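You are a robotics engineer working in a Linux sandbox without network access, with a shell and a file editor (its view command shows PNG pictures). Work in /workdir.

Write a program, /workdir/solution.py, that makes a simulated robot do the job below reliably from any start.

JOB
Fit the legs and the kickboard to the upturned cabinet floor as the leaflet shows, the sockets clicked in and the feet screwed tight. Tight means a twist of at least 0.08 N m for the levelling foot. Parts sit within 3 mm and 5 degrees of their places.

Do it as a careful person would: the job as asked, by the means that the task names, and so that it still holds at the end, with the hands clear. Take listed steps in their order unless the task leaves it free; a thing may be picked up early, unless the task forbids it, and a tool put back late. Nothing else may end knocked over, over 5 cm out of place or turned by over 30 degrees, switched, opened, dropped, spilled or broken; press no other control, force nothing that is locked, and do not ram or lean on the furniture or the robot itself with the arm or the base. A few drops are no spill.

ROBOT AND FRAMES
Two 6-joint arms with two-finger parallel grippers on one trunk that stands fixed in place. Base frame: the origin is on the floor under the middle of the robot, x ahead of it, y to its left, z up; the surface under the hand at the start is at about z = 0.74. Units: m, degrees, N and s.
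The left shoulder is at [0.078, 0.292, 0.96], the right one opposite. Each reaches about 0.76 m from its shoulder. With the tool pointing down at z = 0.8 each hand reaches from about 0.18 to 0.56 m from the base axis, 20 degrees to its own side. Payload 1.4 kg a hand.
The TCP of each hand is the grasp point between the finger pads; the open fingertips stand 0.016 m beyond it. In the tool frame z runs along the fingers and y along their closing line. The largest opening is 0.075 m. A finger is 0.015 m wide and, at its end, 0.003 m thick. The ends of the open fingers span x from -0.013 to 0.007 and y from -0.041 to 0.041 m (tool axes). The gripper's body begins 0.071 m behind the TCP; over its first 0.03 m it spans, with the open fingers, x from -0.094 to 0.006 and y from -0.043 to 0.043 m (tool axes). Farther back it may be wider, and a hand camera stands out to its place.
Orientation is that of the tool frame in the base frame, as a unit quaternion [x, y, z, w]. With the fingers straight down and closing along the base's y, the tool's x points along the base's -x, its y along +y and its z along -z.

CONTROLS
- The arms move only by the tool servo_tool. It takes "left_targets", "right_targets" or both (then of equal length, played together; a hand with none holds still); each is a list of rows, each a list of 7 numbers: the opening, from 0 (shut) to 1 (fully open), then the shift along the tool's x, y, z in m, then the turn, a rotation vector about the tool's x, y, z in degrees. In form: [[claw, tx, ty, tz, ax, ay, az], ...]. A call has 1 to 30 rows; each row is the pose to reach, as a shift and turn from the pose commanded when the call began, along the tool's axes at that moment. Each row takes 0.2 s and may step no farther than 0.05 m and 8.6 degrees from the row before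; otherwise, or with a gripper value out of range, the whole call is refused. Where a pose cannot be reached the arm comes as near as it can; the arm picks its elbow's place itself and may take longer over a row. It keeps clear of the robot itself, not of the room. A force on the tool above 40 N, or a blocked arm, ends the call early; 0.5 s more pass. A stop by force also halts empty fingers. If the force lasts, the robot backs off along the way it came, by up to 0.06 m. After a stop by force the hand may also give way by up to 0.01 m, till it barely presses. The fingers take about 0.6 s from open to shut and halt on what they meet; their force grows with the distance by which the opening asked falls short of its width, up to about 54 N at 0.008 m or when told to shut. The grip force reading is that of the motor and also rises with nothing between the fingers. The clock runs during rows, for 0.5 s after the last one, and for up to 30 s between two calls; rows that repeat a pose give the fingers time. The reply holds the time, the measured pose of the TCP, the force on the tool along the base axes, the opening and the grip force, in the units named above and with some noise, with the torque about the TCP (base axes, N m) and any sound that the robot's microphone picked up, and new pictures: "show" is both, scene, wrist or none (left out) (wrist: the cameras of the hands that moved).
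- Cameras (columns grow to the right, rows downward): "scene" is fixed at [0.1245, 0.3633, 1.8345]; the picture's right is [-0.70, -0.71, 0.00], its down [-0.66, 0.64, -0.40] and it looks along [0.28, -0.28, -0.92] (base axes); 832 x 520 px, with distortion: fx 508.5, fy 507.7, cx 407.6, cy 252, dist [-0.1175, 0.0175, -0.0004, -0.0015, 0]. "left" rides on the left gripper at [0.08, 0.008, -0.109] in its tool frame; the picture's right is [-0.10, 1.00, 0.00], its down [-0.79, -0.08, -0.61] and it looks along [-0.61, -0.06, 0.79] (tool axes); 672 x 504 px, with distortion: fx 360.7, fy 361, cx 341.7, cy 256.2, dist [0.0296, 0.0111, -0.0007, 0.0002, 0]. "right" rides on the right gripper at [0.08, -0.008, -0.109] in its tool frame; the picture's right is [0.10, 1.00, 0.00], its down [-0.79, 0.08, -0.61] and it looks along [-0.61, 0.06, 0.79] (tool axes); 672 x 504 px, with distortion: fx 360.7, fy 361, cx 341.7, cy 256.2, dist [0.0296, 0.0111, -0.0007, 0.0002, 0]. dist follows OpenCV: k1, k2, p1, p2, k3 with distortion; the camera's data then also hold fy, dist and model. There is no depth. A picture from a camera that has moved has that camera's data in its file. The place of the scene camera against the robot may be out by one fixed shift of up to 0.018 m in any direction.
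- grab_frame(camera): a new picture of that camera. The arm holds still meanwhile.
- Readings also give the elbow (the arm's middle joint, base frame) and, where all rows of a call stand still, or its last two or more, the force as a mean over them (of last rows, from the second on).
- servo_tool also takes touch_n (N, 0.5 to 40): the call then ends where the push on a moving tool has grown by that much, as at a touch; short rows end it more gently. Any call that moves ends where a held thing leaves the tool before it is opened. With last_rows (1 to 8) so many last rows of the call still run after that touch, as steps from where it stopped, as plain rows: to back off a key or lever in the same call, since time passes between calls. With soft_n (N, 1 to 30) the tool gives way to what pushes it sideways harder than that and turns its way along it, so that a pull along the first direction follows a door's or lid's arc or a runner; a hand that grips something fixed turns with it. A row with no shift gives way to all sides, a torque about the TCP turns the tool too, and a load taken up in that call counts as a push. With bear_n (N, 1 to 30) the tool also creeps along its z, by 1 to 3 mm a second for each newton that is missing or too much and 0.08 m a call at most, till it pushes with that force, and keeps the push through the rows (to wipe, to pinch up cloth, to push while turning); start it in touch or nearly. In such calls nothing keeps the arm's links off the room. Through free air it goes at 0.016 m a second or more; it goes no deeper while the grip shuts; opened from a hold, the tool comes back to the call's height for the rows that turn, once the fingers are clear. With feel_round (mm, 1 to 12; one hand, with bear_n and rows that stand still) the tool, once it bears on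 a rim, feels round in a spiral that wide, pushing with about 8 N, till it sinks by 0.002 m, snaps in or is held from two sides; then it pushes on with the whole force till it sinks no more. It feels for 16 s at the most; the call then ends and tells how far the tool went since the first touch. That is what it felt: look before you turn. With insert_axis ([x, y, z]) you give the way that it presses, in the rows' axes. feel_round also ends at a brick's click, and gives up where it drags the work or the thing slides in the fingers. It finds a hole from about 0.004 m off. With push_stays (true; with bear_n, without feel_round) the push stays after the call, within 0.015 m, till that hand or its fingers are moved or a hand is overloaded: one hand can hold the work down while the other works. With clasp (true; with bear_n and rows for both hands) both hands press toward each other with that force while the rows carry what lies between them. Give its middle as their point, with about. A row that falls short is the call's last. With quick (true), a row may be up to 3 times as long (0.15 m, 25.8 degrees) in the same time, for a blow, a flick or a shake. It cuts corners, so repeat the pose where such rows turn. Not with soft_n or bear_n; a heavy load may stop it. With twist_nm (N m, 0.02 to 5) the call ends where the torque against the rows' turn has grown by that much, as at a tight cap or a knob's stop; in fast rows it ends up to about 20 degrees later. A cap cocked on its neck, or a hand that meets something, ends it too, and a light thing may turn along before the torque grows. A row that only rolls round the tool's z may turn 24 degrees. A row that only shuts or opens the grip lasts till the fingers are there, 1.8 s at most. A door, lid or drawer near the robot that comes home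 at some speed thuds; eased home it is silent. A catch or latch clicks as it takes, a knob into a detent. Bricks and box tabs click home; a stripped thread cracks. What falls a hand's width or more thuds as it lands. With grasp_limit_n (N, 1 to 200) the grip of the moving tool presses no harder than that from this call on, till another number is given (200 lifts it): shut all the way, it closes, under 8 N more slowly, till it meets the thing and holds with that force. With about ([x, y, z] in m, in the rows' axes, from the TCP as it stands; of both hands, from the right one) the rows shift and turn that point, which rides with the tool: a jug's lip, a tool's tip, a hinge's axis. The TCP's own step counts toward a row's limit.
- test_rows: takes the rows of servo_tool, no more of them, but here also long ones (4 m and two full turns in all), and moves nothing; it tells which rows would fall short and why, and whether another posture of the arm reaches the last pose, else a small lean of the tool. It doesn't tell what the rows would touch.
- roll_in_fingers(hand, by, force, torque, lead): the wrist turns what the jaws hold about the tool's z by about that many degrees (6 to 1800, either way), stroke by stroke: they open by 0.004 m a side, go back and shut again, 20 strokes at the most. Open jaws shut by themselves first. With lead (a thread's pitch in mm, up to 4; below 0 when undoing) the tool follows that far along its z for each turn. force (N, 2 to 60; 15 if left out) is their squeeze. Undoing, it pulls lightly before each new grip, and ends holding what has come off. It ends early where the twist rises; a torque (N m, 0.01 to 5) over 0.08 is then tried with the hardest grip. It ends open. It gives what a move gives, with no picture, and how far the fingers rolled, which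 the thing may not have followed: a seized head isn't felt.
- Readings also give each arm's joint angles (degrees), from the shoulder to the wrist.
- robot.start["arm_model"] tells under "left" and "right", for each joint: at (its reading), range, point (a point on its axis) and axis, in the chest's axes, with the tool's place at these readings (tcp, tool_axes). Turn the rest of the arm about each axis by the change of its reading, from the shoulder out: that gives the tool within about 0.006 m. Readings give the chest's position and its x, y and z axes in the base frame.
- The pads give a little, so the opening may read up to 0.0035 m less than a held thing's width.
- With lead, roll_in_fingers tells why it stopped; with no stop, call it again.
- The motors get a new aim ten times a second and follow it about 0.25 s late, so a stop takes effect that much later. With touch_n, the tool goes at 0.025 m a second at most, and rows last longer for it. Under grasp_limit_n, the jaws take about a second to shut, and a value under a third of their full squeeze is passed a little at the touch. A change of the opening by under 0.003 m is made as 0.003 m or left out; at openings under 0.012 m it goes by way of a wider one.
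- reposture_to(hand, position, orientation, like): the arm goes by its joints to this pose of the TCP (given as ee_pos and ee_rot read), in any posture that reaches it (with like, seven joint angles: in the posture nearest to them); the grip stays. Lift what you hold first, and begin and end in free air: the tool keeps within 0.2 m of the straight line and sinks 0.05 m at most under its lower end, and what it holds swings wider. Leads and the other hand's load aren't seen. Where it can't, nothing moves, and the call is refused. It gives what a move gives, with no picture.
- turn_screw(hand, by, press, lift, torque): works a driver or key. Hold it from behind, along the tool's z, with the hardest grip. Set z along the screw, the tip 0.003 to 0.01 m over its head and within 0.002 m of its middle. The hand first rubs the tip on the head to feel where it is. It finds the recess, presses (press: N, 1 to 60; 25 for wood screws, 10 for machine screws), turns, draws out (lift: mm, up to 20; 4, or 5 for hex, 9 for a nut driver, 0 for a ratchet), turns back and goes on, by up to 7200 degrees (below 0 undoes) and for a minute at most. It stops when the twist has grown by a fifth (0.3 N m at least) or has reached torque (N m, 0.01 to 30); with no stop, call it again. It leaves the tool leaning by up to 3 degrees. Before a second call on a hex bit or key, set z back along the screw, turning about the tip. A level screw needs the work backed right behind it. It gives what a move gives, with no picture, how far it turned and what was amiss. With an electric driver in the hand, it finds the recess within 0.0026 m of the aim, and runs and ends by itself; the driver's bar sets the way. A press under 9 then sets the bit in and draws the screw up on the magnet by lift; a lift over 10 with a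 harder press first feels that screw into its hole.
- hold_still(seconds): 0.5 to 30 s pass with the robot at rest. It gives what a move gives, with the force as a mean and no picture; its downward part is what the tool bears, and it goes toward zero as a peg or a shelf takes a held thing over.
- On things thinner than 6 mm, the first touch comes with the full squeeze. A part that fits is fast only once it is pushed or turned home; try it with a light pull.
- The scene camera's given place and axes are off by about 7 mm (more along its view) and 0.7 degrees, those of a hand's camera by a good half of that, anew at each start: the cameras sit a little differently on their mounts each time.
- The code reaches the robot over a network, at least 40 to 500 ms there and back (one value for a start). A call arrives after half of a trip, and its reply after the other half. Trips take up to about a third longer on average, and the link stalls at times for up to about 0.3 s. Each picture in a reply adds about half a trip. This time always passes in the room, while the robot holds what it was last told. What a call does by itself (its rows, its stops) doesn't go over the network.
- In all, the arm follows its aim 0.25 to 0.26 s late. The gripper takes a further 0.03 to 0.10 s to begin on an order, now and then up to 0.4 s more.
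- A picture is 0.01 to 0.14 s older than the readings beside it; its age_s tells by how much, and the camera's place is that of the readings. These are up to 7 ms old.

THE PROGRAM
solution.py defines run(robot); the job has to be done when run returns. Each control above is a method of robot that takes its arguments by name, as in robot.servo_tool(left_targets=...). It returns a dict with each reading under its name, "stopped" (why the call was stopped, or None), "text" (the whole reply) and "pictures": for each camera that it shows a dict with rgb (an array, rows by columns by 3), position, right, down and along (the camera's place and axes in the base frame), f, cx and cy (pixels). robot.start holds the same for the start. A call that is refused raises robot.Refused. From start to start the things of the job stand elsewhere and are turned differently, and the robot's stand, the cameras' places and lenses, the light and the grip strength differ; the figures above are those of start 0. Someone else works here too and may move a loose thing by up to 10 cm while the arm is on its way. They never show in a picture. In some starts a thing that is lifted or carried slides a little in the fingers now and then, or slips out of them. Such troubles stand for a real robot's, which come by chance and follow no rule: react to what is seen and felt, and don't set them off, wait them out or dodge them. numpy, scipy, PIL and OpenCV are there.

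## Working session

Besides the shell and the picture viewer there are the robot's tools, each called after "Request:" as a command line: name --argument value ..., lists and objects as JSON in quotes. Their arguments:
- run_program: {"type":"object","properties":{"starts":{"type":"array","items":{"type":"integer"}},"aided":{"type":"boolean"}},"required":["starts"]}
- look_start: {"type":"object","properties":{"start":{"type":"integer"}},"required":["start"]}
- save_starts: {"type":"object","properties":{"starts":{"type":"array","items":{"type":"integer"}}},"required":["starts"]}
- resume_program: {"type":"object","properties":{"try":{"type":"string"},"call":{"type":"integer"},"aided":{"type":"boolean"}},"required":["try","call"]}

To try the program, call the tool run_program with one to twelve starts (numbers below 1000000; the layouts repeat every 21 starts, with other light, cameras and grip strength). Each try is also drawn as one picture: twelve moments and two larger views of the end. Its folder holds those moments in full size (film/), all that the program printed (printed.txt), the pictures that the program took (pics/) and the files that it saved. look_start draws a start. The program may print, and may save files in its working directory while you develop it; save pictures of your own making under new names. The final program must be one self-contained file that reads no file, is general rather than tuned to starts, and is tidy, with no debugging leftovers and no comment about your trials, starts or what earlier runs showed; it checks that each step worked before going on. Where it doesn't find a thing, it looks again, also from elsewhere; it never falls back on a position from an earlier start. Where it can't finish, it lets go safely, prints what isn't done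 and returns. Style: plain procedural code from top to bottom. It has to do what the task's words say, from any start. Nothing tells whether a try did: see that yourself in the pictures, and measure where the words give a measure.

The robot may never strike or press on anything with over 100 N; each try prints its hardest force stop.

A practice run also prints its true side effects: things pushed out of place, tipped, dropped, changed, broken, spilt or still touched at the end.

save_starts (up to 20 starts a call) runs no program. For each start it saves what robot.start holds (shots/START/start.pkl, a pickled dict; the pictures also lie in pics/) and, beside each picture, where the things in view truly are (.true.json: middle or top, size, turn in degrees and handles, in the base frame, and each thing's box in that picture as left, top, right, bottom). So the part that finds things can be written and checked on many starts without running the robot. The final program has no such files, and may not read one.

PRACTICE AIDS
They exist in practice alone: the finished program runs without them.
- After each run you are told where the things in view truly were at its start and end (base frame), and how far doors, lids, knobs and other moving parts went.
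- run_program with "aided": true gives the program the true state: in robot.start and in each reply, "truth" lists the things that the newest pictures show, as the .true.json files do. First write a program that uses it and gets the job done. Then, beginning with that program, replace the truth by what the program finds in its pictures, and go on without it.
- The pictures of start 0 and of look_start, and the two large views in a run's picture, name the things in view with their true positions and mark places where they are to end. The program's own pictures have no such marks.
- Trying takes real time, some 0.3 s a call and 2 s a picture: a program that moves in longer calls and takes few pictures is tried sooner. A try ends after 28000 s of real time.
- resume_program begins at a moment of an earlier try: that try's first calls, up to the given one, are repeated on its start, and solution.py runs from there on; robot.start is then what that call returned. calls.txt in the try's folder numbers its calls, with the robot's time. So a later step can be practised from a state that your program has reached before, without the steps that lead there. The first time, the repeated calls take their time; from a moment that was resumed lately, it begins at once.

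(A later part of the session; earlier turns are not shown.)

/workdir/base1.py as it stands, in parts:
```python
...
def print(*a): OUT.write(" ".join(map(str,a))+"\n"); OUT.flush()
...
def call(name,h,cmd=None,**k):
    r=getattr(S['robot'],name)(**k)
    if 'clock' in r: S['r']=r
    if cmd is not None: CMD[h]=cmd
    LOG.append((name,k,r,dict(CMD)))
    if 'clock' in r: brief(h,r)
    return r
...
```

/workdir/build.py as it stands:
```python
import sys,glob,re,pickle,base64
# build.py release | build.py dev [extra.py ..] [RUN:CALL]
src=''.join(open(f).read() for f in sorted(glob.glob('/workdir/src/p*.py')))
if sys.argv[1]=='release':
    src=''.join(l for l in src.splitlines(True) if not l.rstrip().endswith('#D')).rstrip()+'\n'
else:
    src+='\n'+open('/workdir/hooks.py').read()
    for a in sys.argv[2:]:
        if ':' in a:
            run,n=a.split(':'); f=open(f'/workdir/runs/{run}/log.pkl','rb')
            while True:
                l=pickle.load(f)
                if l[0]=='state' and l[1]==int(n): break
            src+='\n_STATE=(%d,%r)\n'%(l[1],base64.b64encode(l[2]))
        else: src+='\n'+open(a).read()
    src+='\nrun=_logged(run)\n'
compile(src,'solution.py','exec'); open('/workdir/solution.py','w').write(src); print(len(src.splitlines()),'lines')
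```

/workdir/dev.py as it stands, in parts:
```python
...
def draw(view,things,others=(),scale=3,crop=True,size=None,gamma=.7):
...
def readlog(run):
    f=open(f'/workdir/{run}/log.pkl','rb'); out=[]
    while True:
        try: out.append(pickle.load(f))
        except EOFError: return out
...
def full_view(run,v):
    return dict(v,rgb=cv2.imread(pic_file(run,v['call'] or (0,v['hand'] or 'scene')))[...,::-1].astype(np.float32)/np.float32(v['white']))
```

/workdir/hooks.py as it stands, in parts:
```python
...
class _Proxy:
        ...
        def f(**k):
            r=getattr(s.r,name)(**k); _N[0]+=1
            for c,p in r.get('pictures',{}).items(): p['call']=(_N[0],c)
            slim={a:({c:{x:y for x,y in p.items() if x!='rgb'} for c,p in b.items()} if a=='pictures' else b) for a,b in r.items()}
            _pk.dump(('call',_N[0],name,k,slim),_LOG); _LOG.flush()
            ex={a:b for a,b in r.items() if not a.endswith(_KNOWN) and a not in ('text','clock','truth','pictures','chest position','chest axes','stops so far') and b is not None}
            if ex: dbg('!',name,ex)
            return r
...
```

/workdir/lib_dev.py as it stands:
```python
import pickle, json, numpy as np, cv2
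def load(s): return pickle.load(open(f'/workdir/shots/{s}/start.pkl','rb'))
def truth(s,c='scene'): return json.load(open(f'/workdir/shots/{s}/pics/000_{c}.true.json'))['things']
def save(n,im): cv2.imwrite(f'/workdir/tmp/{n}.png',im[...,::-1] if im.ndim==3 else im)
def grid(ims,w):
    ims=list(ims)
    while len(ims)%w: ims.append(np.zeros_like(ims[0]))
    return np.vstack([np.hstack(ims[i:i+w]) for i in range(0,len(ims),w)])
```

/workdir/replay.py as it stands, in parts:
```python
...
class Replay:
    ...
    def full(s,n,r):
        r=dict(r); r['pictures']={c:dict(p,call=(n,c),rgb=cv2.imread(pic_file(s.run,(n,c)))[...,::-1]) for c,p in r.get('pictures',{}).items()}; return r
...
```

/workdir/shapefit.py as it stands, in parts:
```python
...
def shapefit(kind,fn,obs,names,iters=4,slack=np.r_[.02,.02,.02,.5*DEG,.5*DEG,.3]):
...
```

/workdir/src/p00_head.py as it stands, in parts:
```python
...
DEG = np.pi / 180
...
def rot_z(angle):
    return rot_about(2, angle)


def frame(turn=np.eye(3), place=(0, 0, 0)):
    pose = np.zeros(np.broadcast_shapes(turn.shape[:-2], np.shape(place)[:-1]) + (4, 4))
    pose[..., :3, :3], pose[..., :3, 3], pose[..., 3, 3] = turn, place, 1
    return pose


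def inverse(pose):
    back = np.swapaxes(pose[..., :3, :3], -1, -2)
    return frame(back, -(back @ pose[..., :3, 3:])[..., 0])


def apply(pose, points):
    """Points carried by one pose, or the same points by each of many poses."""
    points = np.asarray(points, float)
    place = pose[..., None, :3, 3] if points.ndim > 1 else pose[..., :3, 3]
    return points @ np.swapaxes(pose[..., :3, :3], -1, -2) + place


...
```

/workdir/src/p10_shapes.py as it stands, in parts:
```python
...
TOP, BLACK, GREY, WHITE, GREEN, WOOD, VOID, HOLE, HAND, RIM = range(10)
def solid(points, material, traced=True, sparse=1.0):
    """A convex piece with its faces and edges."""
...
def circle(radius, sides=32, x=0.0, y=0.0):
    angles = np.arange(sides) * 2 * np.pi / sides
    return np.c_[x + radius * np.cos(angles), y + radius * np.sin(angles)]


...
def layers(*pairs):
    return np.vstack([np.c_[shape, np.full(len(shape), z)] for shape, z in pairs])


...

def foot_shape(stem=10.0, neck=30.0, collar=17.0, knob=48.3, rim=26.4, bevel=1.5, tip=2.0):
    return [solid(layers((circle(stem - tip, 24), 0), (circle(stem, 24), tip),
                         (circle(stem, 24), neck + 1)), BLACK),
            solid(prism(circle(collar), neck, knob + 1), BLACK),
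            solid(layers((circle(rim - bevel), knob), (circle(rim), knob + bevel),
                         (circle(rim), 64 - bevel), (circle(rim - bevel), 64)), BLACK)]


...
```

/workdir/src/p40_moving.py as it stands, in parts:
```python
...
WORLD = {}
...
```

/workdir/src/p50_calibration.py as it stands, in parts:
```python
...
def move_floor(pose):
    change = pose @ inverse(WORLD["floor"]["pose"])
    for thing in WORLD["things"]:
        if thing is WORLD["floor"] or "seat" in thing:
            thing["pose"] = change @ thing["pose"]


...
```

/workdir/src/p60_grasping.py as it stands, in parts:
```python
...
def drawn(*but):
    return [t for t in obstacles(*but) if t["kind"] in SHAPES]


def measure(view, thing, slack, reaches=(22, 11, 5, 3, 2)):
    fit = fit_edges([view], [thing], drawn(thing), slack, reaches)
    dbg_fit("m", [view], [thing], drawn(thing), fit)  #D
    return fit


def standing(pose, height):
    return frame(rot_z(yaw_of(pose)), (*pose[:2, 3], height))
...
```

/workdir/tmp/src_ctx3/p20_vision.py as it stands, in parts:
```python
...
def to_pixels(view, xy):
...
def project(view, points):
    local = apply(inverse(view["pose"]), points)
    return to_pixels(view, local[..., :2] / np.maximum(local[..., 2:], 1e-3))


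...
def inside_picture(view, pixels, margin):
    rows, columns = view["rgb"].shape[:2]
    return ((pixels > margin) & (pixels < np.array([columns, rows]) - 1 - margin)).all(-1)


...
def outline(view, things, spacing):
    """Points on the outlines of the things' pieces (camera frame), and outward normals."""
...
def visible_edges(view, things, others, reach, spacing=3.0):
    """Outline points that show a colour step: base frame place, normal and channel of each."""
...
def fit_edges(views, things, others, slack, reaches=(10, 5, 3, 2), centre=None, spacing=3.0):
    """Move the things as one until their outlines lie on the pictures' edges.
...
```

View /workdir/tmp/a.png

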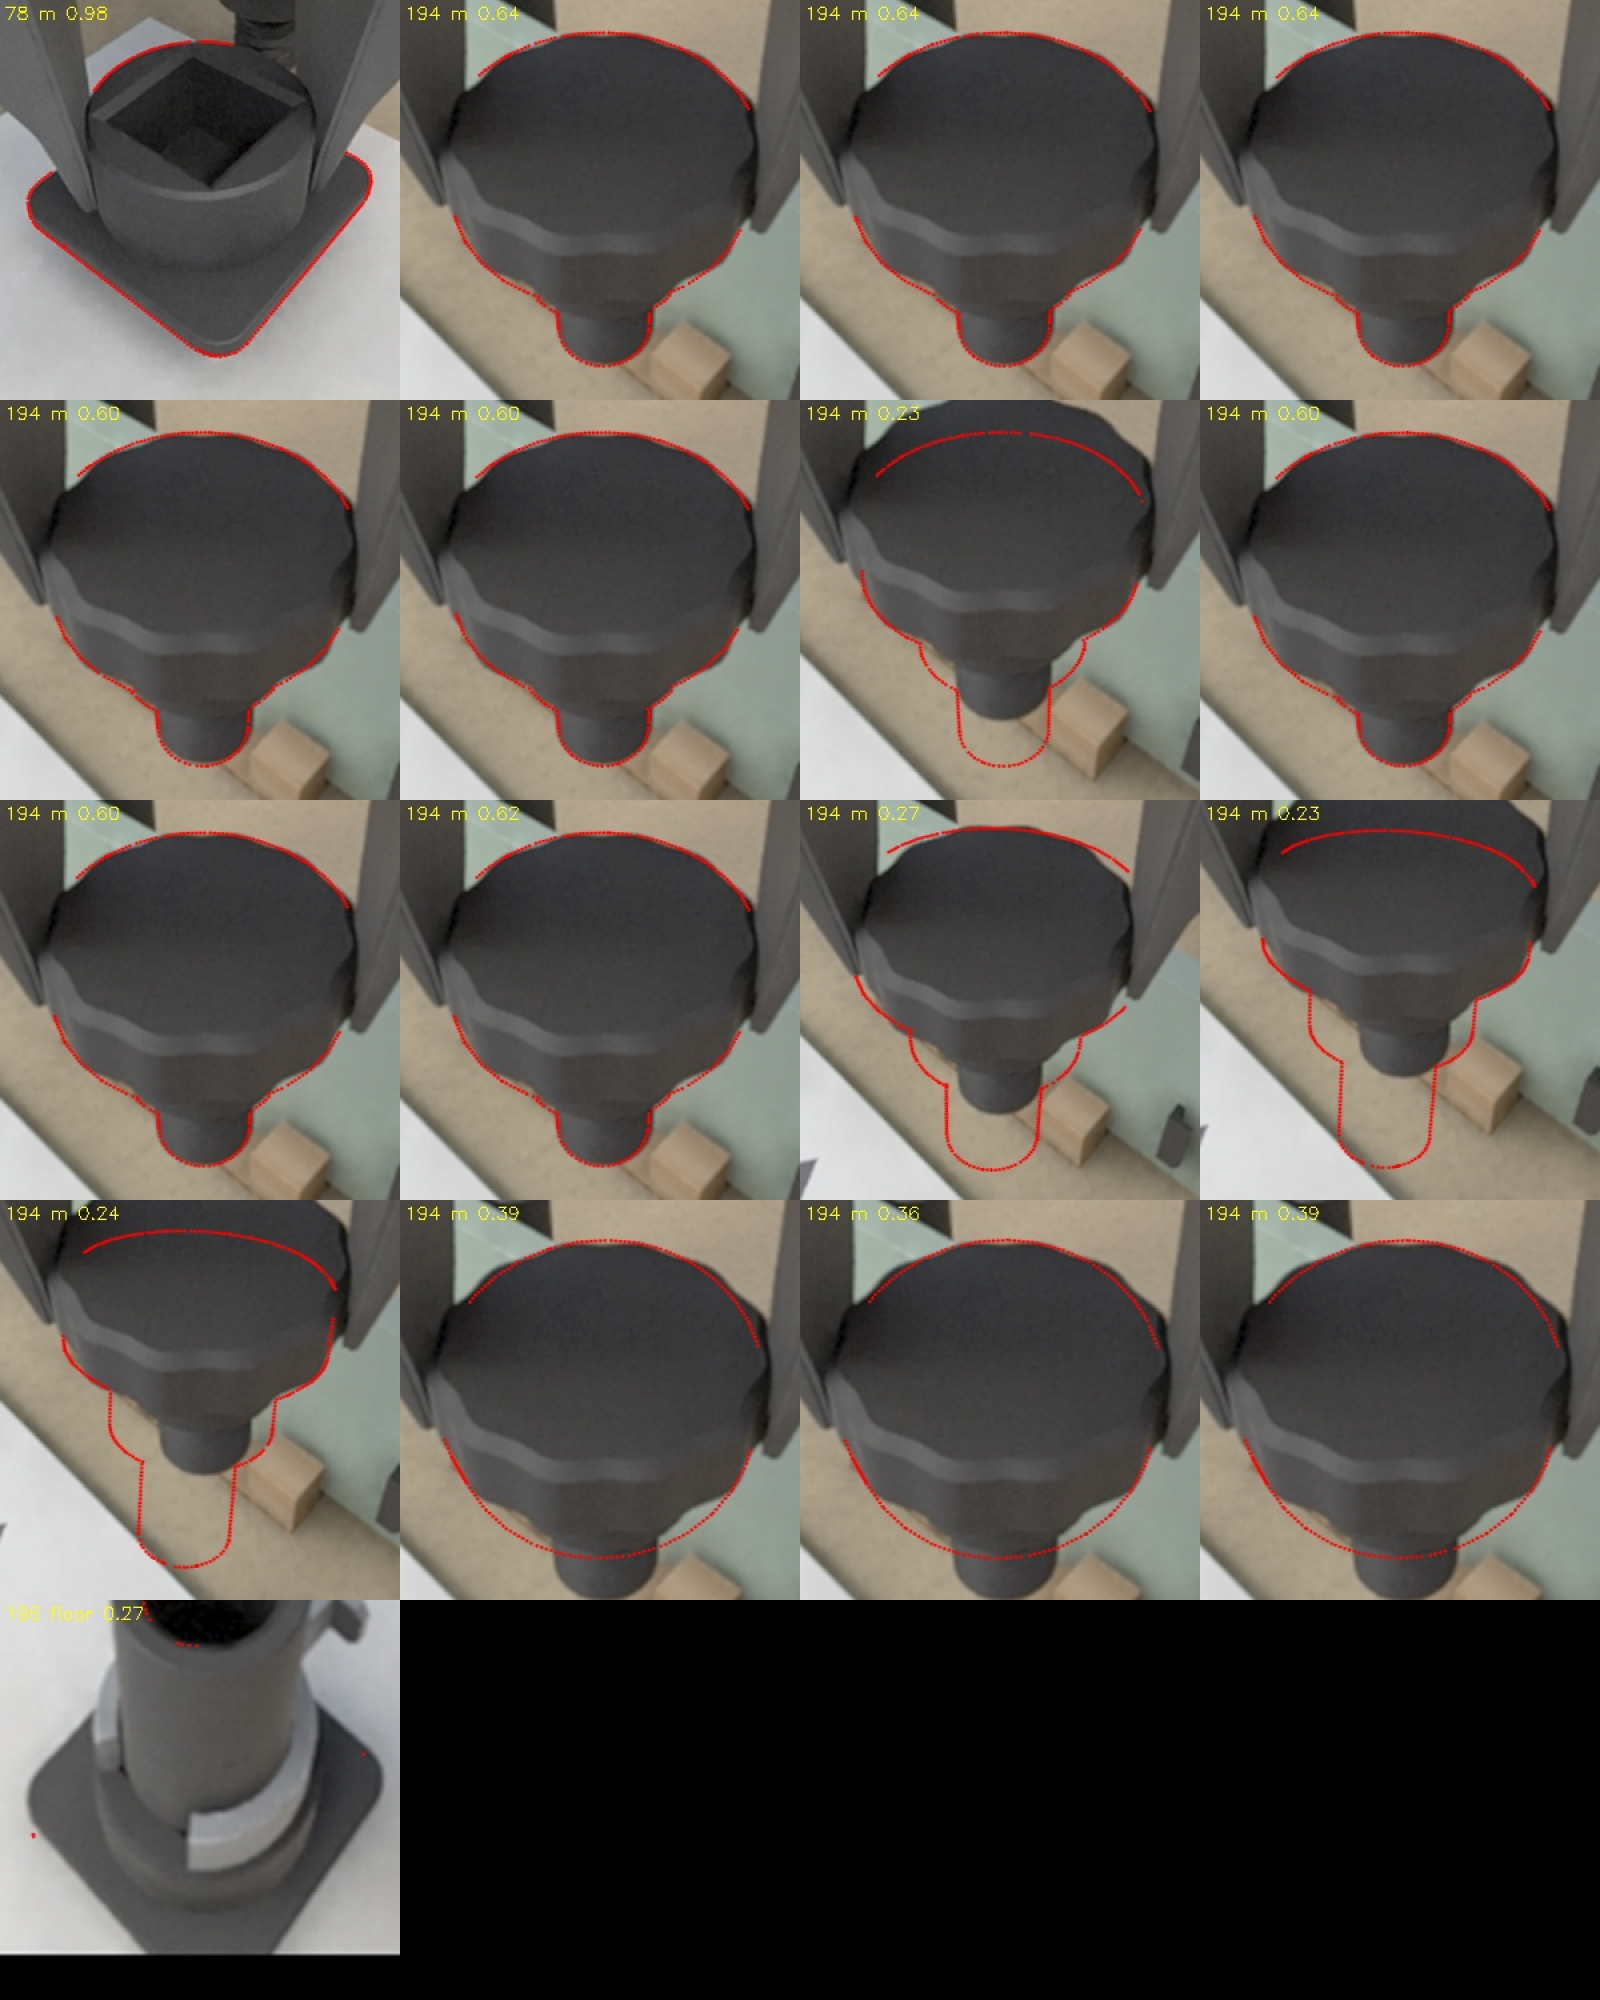

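```bash
cd /workdir; cat > fitpic.py <<'E'
import sys; sys.path.insert(0,'/workdir')
from dev import *
# fitpic.py RUN:call[:tag] ...  -> tmp/a.png  whole pictures with the last fit of that call drawn
ims=[]
for a in sys.argv[1:]:
    run,n,*tag=a.split(':'); run='runs/'+run
    l=[l for l in readlog(run) if l[0]=='fit' and l[1]==int(n) and (not tag or l[2]==tag[0])][-1]
    v=full_view(run,l[3][0]); ch=l[6]['pose']@inverse(l[4][0]['pose']); placed=[{'kind':t['kind'],'pose':ch@t['pose']} for t in l[4]]
    im=np.ascontiguousarray(draw(v,placed,l[5],1.2,False)[::-1,::-1]); cv2.putText(im,a+' %.2f'%l[6]['share'],(3,14),0,.5,(255,255,0),1); ims.append(im)
save('a',grid(ims,min(2,len(ims))))
E
python3 fitpic.py 021_start0:196 021_start11:163 021_start0:177 021_start11:140; grep -A3 -E "^(159|161|163|140|145|14[1-4]) " runs/021_start11/out.txt | cut -c1-200 | grep -E "^[0-9]"; grep -E "^(179|18[0-5]|196) " runs/021_start0/out.txt | cut -c1-200
```

```text
140 341s lower 14 0 err 1.2 -1.5 14.7 -0.2 0.1 0 lag 0.4 -3 2 -1.9 1.2 0.7 F 9 -11 0 T 0.06 0.11 -0.1
140 341s fit floor holes 1.00 67 d [ 0.8 -0.2  2.3  0.2 -0.1 -0.2] sd [0.3 0.2 0.3 0.6 1.1 0.4] at [ 387.4 -127.   758.3] -88.9 0.2
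140 341s landed 3 err 0.7 -1.5 -9 0.2 0.2 0.3 lag 0.4 -3 2 -1.9 1.2 0.7 F 9 -11 0 T 0.06 0.11 -0.1
141 344s lower 2 0 err -1 -2.3 2.4 -0.3 -0.1 -0.3 lag 0.2 1.2 0.5 -0.9 -1.3 -0.5 F 2 -2 2 T 0.07 0.07 0.03
142 346s lower -1 4 err -0.5 -0.4 -3.8 0.1 0.2 -0.1 lag -0.3 2.1 1.9 -0.6 -0.7 0.9 F 1 -2 7 T 0.06 -0.01 -0.06
144 349s open l tcp [ 385.4 -126.4  828.1] err [-0.1  0.1 -0.1  0.   0.  -0. ] lag [-0.1  0.3  0.3 -0.6 -0.7  0.3] F [ 1.4 -1.8  0.9] T [0.08, 0.0, 0.05] o 51.9 0
145 352s    truth leg [0.398, -0.116, 0.809] [0.761, 0.856] yaw 3 tilt 0
145 352s fit m leg 0.97 154 d [ 0.1  0.9 -2.   0.1 -0.1 -0.3] sd [0.4 0.5 0.2 0.3 0.2 2.8] at [ 387.3 -127.4  759.4] 0.6 0.2
145 352s HOME ERR [-0.1 -0.3 -4.6  0.1 -0.  -0.5]
145 352s STATE leg
145 352s PLAN clip 3 right [  9.77  25.45 134.26  31.26  89.26   0.96]
149 364s fit m clip 0.84 255 d [-1.5  2.9  0.1  0.  -0.   0.4] sd [0.1 0.1 0.3 0.4 0.4 0.2] at [ 245.6 -263.2  740.1] -80.9 0.0
154 374s at grasp r tcp [ 247.3 -263.4  760.3] err [ 2.3 -0.1 -0.3  0.2 -0.4  0.2] lag [ 0.4  1.   0.6 -0.9  1.   0.8] F [ 0.4 -1.3  2.6] T [0.06, 0.13, 0.07] o 62.1 0.1
155 377s shut r tcp [ 245.8 -263.7  758.9] err [ 0.8 -0.4 -1.7 -0.  -0.2  0. ] lag [ 0.3  0.8  0.4 -0.6  0.9  0.6] F [ 1.2 -0.6  3.2] T [0.12, -0.02, -0.01] o 39.3 18.1
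159 387s fit floor holes 0.80 103 d [-3.5 -0.9  3.7 -0.1  0.  -0.3] sd [0.5 0.1 0.3 0.1 0.3 0.3] at [ 383.3 -127.5  759.7] -89.2 0.1
159 387s hover clip 0 -1.44 [5.9 0.5 0. ]
161 391s fit floor holes 0.74 25 d [ 0.7  0.9  2.6  0.3  0.  -0.2] sd [2.3 0.7 1.8 0.3 1.2 0.8] at [ 382.6 -125.8  758.6] -89.4 0.3
161 391s hover clip 0 4.16 [-0.2 -2.   0. ]
163 396s fit floor holes 0.00 0 d [0. 0. 0. 0. 0. 0.] sd [50. 50. 50. 20. 20. 20.] at [ 380.1 -124.1  756. ] -89.4 0.0
163 396s RETRY the cabinet floor isn't where it was
163 396s STATE 
179 379s lower 65 0 err -2.1 -2.6 48.5 -1.3 1.1 -0.7 lag 0.3 -2.6 -0.1 1.7 0.4 -0.9 F 3 5 -2 T 0.09 -0.01 -0.04
179 379s fit floor holes 0.73 48 d [-0.5  1.3  0.9 -0.1 -0.3  0. ] sd [0.5 0.7 0.3 0.5 0.4 0.8] at [375.1 157.4 756.9] -92.0 0.3
179 379s landed 1 err -1.2 -0.7 -26.2 -1.3 1.5 -0.8 lag 0.3 -2.6 -0.1 1.7 0.4 -0.9 F 3 5 -2 T 0.09 -0.01 -0.04
180 382s lower 30 0 err -0.7 0.1 27.3 -0.5 0 -0 lag 0.4 1 1.2 -1 0.9 -0.4 F 2 2 2 T -0.03 0.12 -0.04
181 386s lower 5 0 err -0.5 1.9 7.5 -0.1 -0.1 0 lag 0.2 1.4 1.6 -1.4 0.4 -0.5 F -0 -1 2 T -0.04 0.05 -0.03
182 388s lower -1 4 err -0.5 1.7 -2.2 0 -0.1 0.1 lag -0.4 2.8 1.8 0.7 -0.1 -0.4 F -1 -0 7 T -0.08 0.1 -0.04
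184 390s open r tcp [369.2 156.4 801.7] err [-0.1 -0.3 -0.3 -0.1  0.   0. ] lag [-0.1  1.1  0.5  0.8  0.   0.2] F [-0.  -0.2  1.4] T [0.06, -0.03, -0.01] o 61.5 0.1
185 393s    truth clip [0.385, 0.16, 0.792] [0.784, 0.8] yaw -92 tilt 0
185 393s fit m clip 0.50 43 d [ 0.9  1.  -0.6  2.5  1.5  1.4] sd [2.  1.3 2.4 2.9 6.6 1.5] at [376.2 160.4 783.4] -90.6 2.8
185 393s HOME ERR [ 0.7  3.1 -1.4  2.7  1.4  1.4]
185 393s STATE clip
185 393s PLAN foot 3 right [ -4.58  16.79 129.46  24.9   90.06   1.15]
196 419s fit floor holes 0.27 25 d [-5.1 -3.5  0.8  0.  -0.  -0.5] sd [1.5 1.3 2.  0.4 0.6 0.2] at [362.6 -69.1 756.8] -92.5 0.1
196 419s RETRY the cabinet floor isn't where it was
196 419s STATE 
```

View /workdir/tmp/a.png

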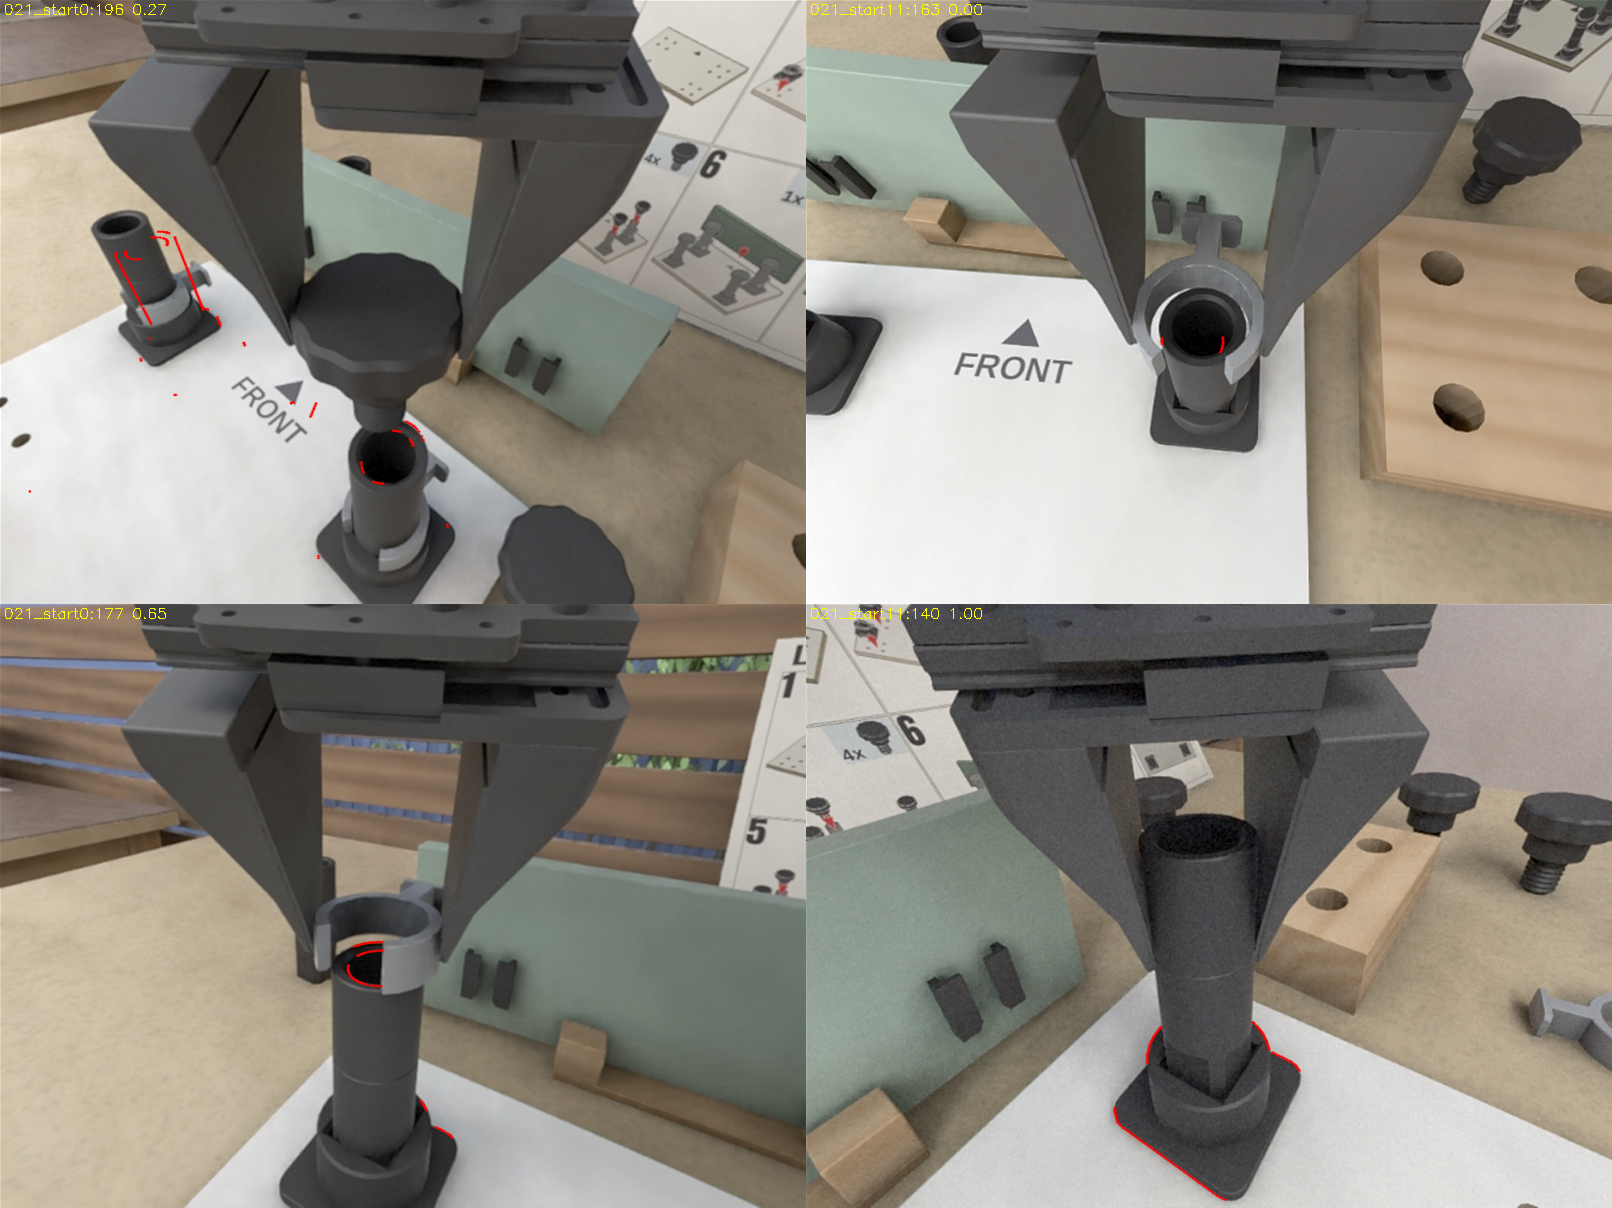

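```bash
cd /workdir; cat > tmp/d1.py <<'E'
import sys; sys.path.insert(0,'/workdir')
from dev import *
run='runs/021_start11'
L=readlog(run)
for l in L:
    if l[0]=='fit' and l[2]=='floor': print(l[1],l[6]['count'],end=' | ')
l=[l for l in L if l[0]=='fit' and l[1]==140][-1]
v=full_view(run,l[3][0])
for t in l[4]+l[5]: print(t['kind'],t['pose'][:3,3]*1000,t.get('seat'))
E
python3 tmp/d1.py
```

```text
51 174 | 53 141 | 55 176 | 57 190 | 59 192 | 61 160 | 80 168 | 82 155 | 84 132 | 86 177 | 88 156 | 90 138 | 107 251 | 109 264 | 111 256 | 126 172 | 128 191 | 130 195 | 132 178 | 134 195 | 136 184 | 138 151 | 140 67 | 159 103 | 161 25 | 163 0 | holes [ 386.62 -126.81  756.  ] None
floor [332.29 -13.25 756.  ] None
holes [255.09  99.76 756.  ] None
holes [ 260.32 -129.79  756.  ] None
holes [381.39 102.74 756.  ] None
leg [381.45 102.75 761.67] 2
socket [381.38 102.74 744.96] 2
socket [ 386.58 -126.79  744.83] 3
leg [589.59 263.25 740.  ] None
leg [579.68  48.42 740.  ] None
clip [ 247.09 -266.07  740.  ] None
clip [ 203.86 -355.7   740.  ] None
board [507.42  16.06 746.  ] None
socket [292.67 314.04 740.  ] None
foot [202.38 -92.   740.  ] None
foot [ 292.27 -404.14  740.  ] None
foot [ 372.   -416.96  740.  ] None
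socket [228.07 463.56 740.  ] None
foot [ 566.6  -305.38  740.  ] None
leg [ 388.07 -127.81  776.84] None
```

```bash
cd /workdir; cat >> tmp/d1.py <<'E'
for name,th in (('all',l[4]),('floor',l[4][1:2]),('sock',l[4][-1:])):
    p,n=outline(v,th,3.); xy=p[:,:2]/p[:,2:]; k=(np.abs(xy)<1.3).all(1)&inside_picture(v,to_pixels(v,xy),5)
    print(name,len(p),k.sum(),len(visible_edges(v,th,l[5],2)[0]),len(visible_edges(dict(v,own=[]),th,l[5],2)[0]),len(visible_edges(v,th,[],2)[0]))
print(v['own'],v['opening'])
E
python3 tmp/d1.py | tail -22
```

```text
clip [ 203.86 -355.7   740.  ] None
board [507.42  16.06 746.  ] None
socket [292.67 314.04 740.  ] None
foot [202.38 -92.   740.  ] None
foot [ 292.27 -404.14  740.  ] None
foot [ 372.   -416.96  740.  ] None
socket [228.07 463.56 740.  ] None
foot [ 566.6  -305.38  740.  ] None
leg [ 388.07 -127.81  776.84] None
all 1007 597 161 161 209
floor 295 118 48 48 68
sock 384 376 113 113 141
[{'kind': 'finger+', 'pose': array([[-0.61,  0.76,  0.21,  0.4 ],
       [ 0.72,  0.65, -0.24, -0.12],
       [-0.32,  0.  , -0.95,  0.84],
       [ 0.  ,  0.  ,  0.  ,  1.  ]])}, {'kind': 'finger-', 'pose': array([[-0.61,  0.76,  0.21,  0.37],
       [ 0.72,  0.65, -0.24, -0.14],
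       [-0.32,  0.  , -0.95,  0.84],
       [ 0.  ,  0.  ,  0.  ,  1.  ]])}, {'kind': 'palm', 'pose': array([[-0.61,  0.76,  0.21,  0.39],
       [ 0.72,  0.65, -0.24, -0.13],
       [-0.32,  0.  , -0.95,  0.84],
       [ 0.  ,  0.  ,  0.  ,  1.  ]])}] 0.0308
```

```bash
cd /workdir; python3 - <<'E'
def sub(f,a,b):
    s=open(f).read(); assert s.count(a)==1,(f,a); open(f,'w').write(s.replace(a,b))
sub('src/p50_calibration.py','''        if thing is WORLD["floor"] or "seat" in thing:
            thing["pose"] = change @ thing["pose"]
''','''        if "seat" in thing:
            thing["pose"] = change @ thing["pose"]
    WORLD["floor"]["pose"] = pose
''')
E
cat > tmp/d2.py <<'E'
import sys; sys.path.insert(0,'/workdir')
from dev import *
run='runs/021_start0'
L=readlog(run)
l=[l for l in L if l[0]=='fit' and l[1]==194][0]; v=full_view(run,l[3][0]); P=l[6]['pose']
l2=[l for l in L if l[0]=='fit' and l[4][0]['kind']=='foot'][0]; v2=full_view(run,l2[3][0]); P2=l2[6]['pose']
def rect(v,P,z):
    g=np.stack(np.meshgrid(np.linspace(-.035,.035,700),np.linspace(-.035,.035,700)),-1); U=project(v,apply(P,np.c_[g.reshape(-1,2),np.full(490000,z)])).reshape(700,700,2).astype(np.float32)
    im=cv2.remap(v['rgb'],U[...,0],U[...,1],cv2.INTER_CUBIC); im=np.ascontiguousarray((255*np.clip(im*1.6,0,1)**.7).astype(np.uint8))
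    for r in (250,270): cv2.circle(im,(350,350),r,(255,0,0),1)
    return im
save('a',np.hstack([rect(v,P,.0625),rect(v2,P2,.0625)]))
E
python3 tmp/d2.py
```

```text
(no output)
```

View /workdir/tmp/a.png

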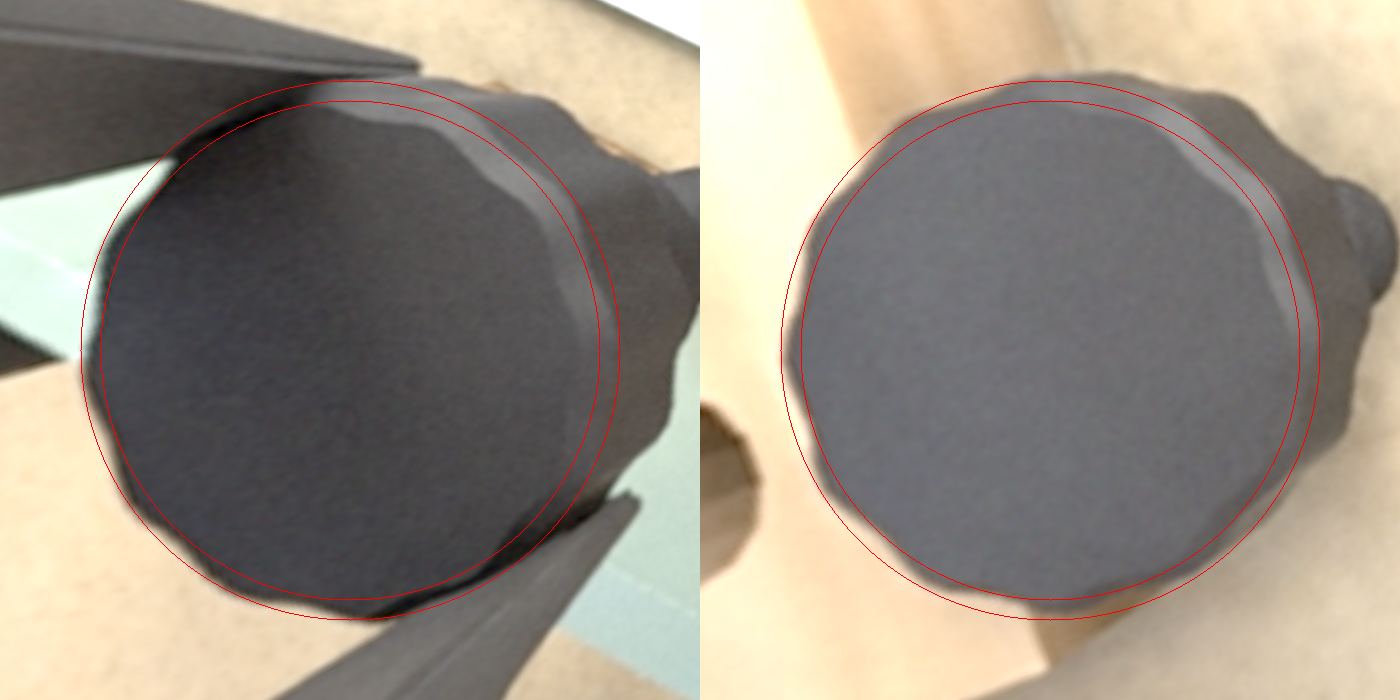

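```bash
cd /workdir; python3 - <<'E'
def sub(f,a,b):
    s=open(f).read(); assert s.count(a)==1,(f,a); open(f,'w').write(s.replace(a,b))
sub('src/p10_shapes.py','''            solid(layers((circle(rim - bevel), knob), (circle(rim), knob + bevel),
                         (circle(rim), 64 - bevel), (circle(rim - bevel), 64)), BLACK)]''','''            solid(layers((circle(rim - under, 12), knob), (circle(rim, 12), knob + under),
                         (circle(rim, 12), 64 - bevel), (circle(rim - bevel, 12), 64)), BLACK)]''')
sub('src/p10_shapes.py','rim=26.4, bevel=1.5,','rim=26.9, bevel=2.0, under=1.0,')
sub('src/p60_grasping.py','''    fit = fit_edges([view], [thing], drawn(thing), slack, reaches)
''','''    fit = fit_edges([view], [thing], drawn(thing), slack, reaches)
    if thing["kind"] == "foot" and 0.3 < fit["share"] < 0.85:
        turned = [dict(thing, pose=fit["pose"] @ frame(rot_z(turn * DEG))) for turn in (-10, 10)]
        fit = max([fit] + [fit_edges([view], [t], drawn(thing), slack, (4, 3, 2)) for t in turned],
                  key=lambda fit: fit["share"])
''')
E
cat > tmp/d3.py <<'E'
import sys; sys.path.insert(0,'/workdir')
from shapefit import *
obs=[]
for run in ('runs/021_start0',):
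    L=readlog(run); seen=set()
    for l in L:
        if l[0]=='fit' and l[4][0]['kind']=='foot' and l[1] not in seen:
            seen.add(l[1]); v=full_view(run,l[3][0])
            best=max([fit_edges([v],[{'kind':'foot','pose':l[6]['pose']@frame(rot_z(a*DEG))}],l[5],np.r_[.004,.004,.004,.04,.04,.2],(5,3,2)) for a in (0,10,20)],key=lambda f:f['share'])
            print(best['share']); obs.append([v,{'kind':'foot','pose':best['pose']},l[5]])
ims=shapefit('foot',foot_shape,obs,['stem','collar','knob','rim','under','tip'],slack=np.r_[.004,.004,.004,.02,.02,.2])
save('a',np.hstack(ims)[::-1,::-1].copy())
E
python3 tmp/d3.py
```

```text
0.9264705882352942
0.8091603053435115
foot {'stem': '10.67(0.18)', 'collar': '16.79(0.46)', 'knob': '48.54(1.09)', 'rim': '27.55(0.38)', 'under': '1.24(1.09)', 'tip': '4.23(0.85)'} ['0.96', '0.96']
```

```bash
cd /workdir; sed -i 's/stem=10.0, neck=30.0, collar=17.0, knob=48.3, rim=26.9, bevel=2.0, under=1.0, tip=2.0/stem=10.5, neck=30.0, collar=16.8, knob=48.3, rim=27.1, bevel=2.0, under=1.0, tip=3.5/' src/p10_shapes.py; python3 build.py dev exp5.py
```

```text
1687 lines
```

Request:
run_program --starts '[0,11]' --aided true

```text
start 0: the program ran to its end; ended at 424 s after 197 calls; force stops 0; side effects: none; picture: runs/022_start0/film.png
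truly, at the start (base frame, m): cabinet floor middle [0.317, 0.049, 0.748], turned -93.0 degrees; cabinet leg middle [0.508, 0.284, 0.787], turned 170.0 degrees; cabinet leg middle [0.565, 0.135, 0.787], turned 162.0 degrees; cabinet leg middle [0.429, 0.325, 0.787], turned -28.0 degrees; cabinet leg middle [0.339, 0.521, 0.787], turned -50.0 degrees; plinth clip middle [0.285, -0.186, 0.748], turned -20.0 degrees; plinth clip middle [0.561, -0.202, 0.748], turned -12.0 degrees; green kickboard middle [0.509, 0.03, 0.803], turned -90.0 degrees; leg socket middle [0.214, 0.35, 0.759], turned 32.0 degrees; levelling foot middle [0.574, -0.118, 0.772], turned 23.0 degrees; leg socket middle [0.28, 0.447, 0.759], turned 91.0 degrees; levelling foot middle [0.342, -0.32, 0.772], turned -163.0 degrees; leg socket middle [0.348, 0.312, 0.759], turned 150.0 degrees; levelling foot middle [0.206, -0.189, 0.772], turned 159.0 degrees; leg socket middle [0.45, 0.465, 0.759], turned 35.0 degrees; levelling foot middle [0.393, -0.145, 0.772], turned -37.0 degrees
truly, at the end (base frame, m): cabinet floor middle [0.317, 0.049, 0.748], turned -93.0 degrees; cabinet leg middle [0.508, 0.284, 0.787], turned 170.0 degrees; cabinet leg middle [0.565, 0.135, 0.787], turned 162.0 degrees; cabinet leg middle [0.363, -0.069, 0.808], turned -93.0 degrees; cabinet leg middle [0.376, 0.161, 0.809], turned -93.0 degrees; plinth clip middle [0.387, 0.16, 0.792], turned -94.0 degrees; plinth clip middle [0.373, -0.069, 0.792], turned -93.0 degrees; green kickboard middle [0.509, 0.032, 0.803], turned -90.0 degrees; levelling foot middle [0.574, -0.118, 0.772], turned 23.0 degrees; levelling foot middle [0.363, -0.069, 0.87], turned -124.0 degrees; leg socket middle [0.363, -0.068, 0.765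], turned 87.0 degrees; levelling foot middle [0.206, -0.189, 0.772], turned 159.0 degrees; leg socket middle [0.375, 0.161, 0.766], turned -3.0 degrees; levelling foot middle [0.393, -0.145, 0.772], turned -37.0 degrees; leaflet middle [0.763, -0.21, 0.873], turned -91.0 degrees

start 11: the program ran to its end; ended at 497 s after 205 calls; force stops 0; side effects: none; picture: runs/022_start11/film.png
truly, at the start (base frame, m): cabinet floor middle [0.339, -0.006, 0.748], turned -88.0 degrees; cabinet leg middle [0.59, 0.279, 0.787], turned -59.0 degrees; cabinet leg middle [0.432, 0.317, 0.787], turned 66.0 degrees; cabinet leg middle [0.333, 0.432, 0.787], turned 78.0 degrees; cabinet leg middle [0.585, 0.064, 0.787], turned -92.0 degrees; plinth clip middle [0.271, -0.256, 0.748], turned -80.0 degrees; plinth clip middle [0.23, -0.349, 0.748], turned -92.0 degrees; green kickboard middle [0.509, 0.03, 0.803], turned -90.0 degrees; leg socket middle [0.292, 0.323, 0.759], turned -129.0 degrees; levelling foot middle [0.211, -0.085, 0.772], turned -124.0 degrees; leg socket middle [0.432, 0.417, 0.759], turned 121.0 degrees; levelling foot middle [0.308, -0.395, 0.772], turned -17.0 degrees; leg socket middle [0.576, 0.386, 0.759], turned 74.0 degrees; levelling foot middle [0.388, -0.406, 0.772], turned -8.0 degrees; leg socket middle [0.224, 0.471, 0.759], turned -31.0 degrees; levelling foot middle [0.58, -0.29, 0.772], turned 157.0 degrees
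truly, at the end (base frame, m): cabinet floor middle [0.339, -0.006, 0.748], turned -87.0 degrees; cabinet leg middle [0.396, -0.119, 0.808], turned 2.0 degrees; cabinet leg middle [0.386, 0.111, 0.809], turned 2.0 degrees; cabinet leg middle [0.585, 0.064, 0.787], turned -92.0 degrees; plinth clip middle [0.407, -0.118, 0.792], turned -85.0 degrees; plinth clip middle [0.23, -0.349, 0.748], turned -92.0 degrees; green kickboard middle [0.508, 0.03, 0.803], turned -89.0 degrees; leg socket middle [0.292, 0.323, 0.759], turned -129.0 degrees; levelling foot middle [0.211, -0.085, 0.772], turned -124.0 degrees; leg socket middle [0.386, 0.111, 0.765], turned 93.0 degrees; levelling foot middle [0.396, -0.119, 0.87], turned 32.0 degrees; leg socket middle [0.396, -0.119, 0.765], turned 3.0 degrees; levelling foot middle [0.388, -0.406, 0.772], turned -8.0 degrees; leg socket middle [0.224, 0.471, 0.759], turned -31.0 degrees; levelling foot middle [0.58, -0.29, 0.772], turned 157.0 degrees; leaflet middle [0.751, -0.273, 0.873], turned -89.0 degrees
```

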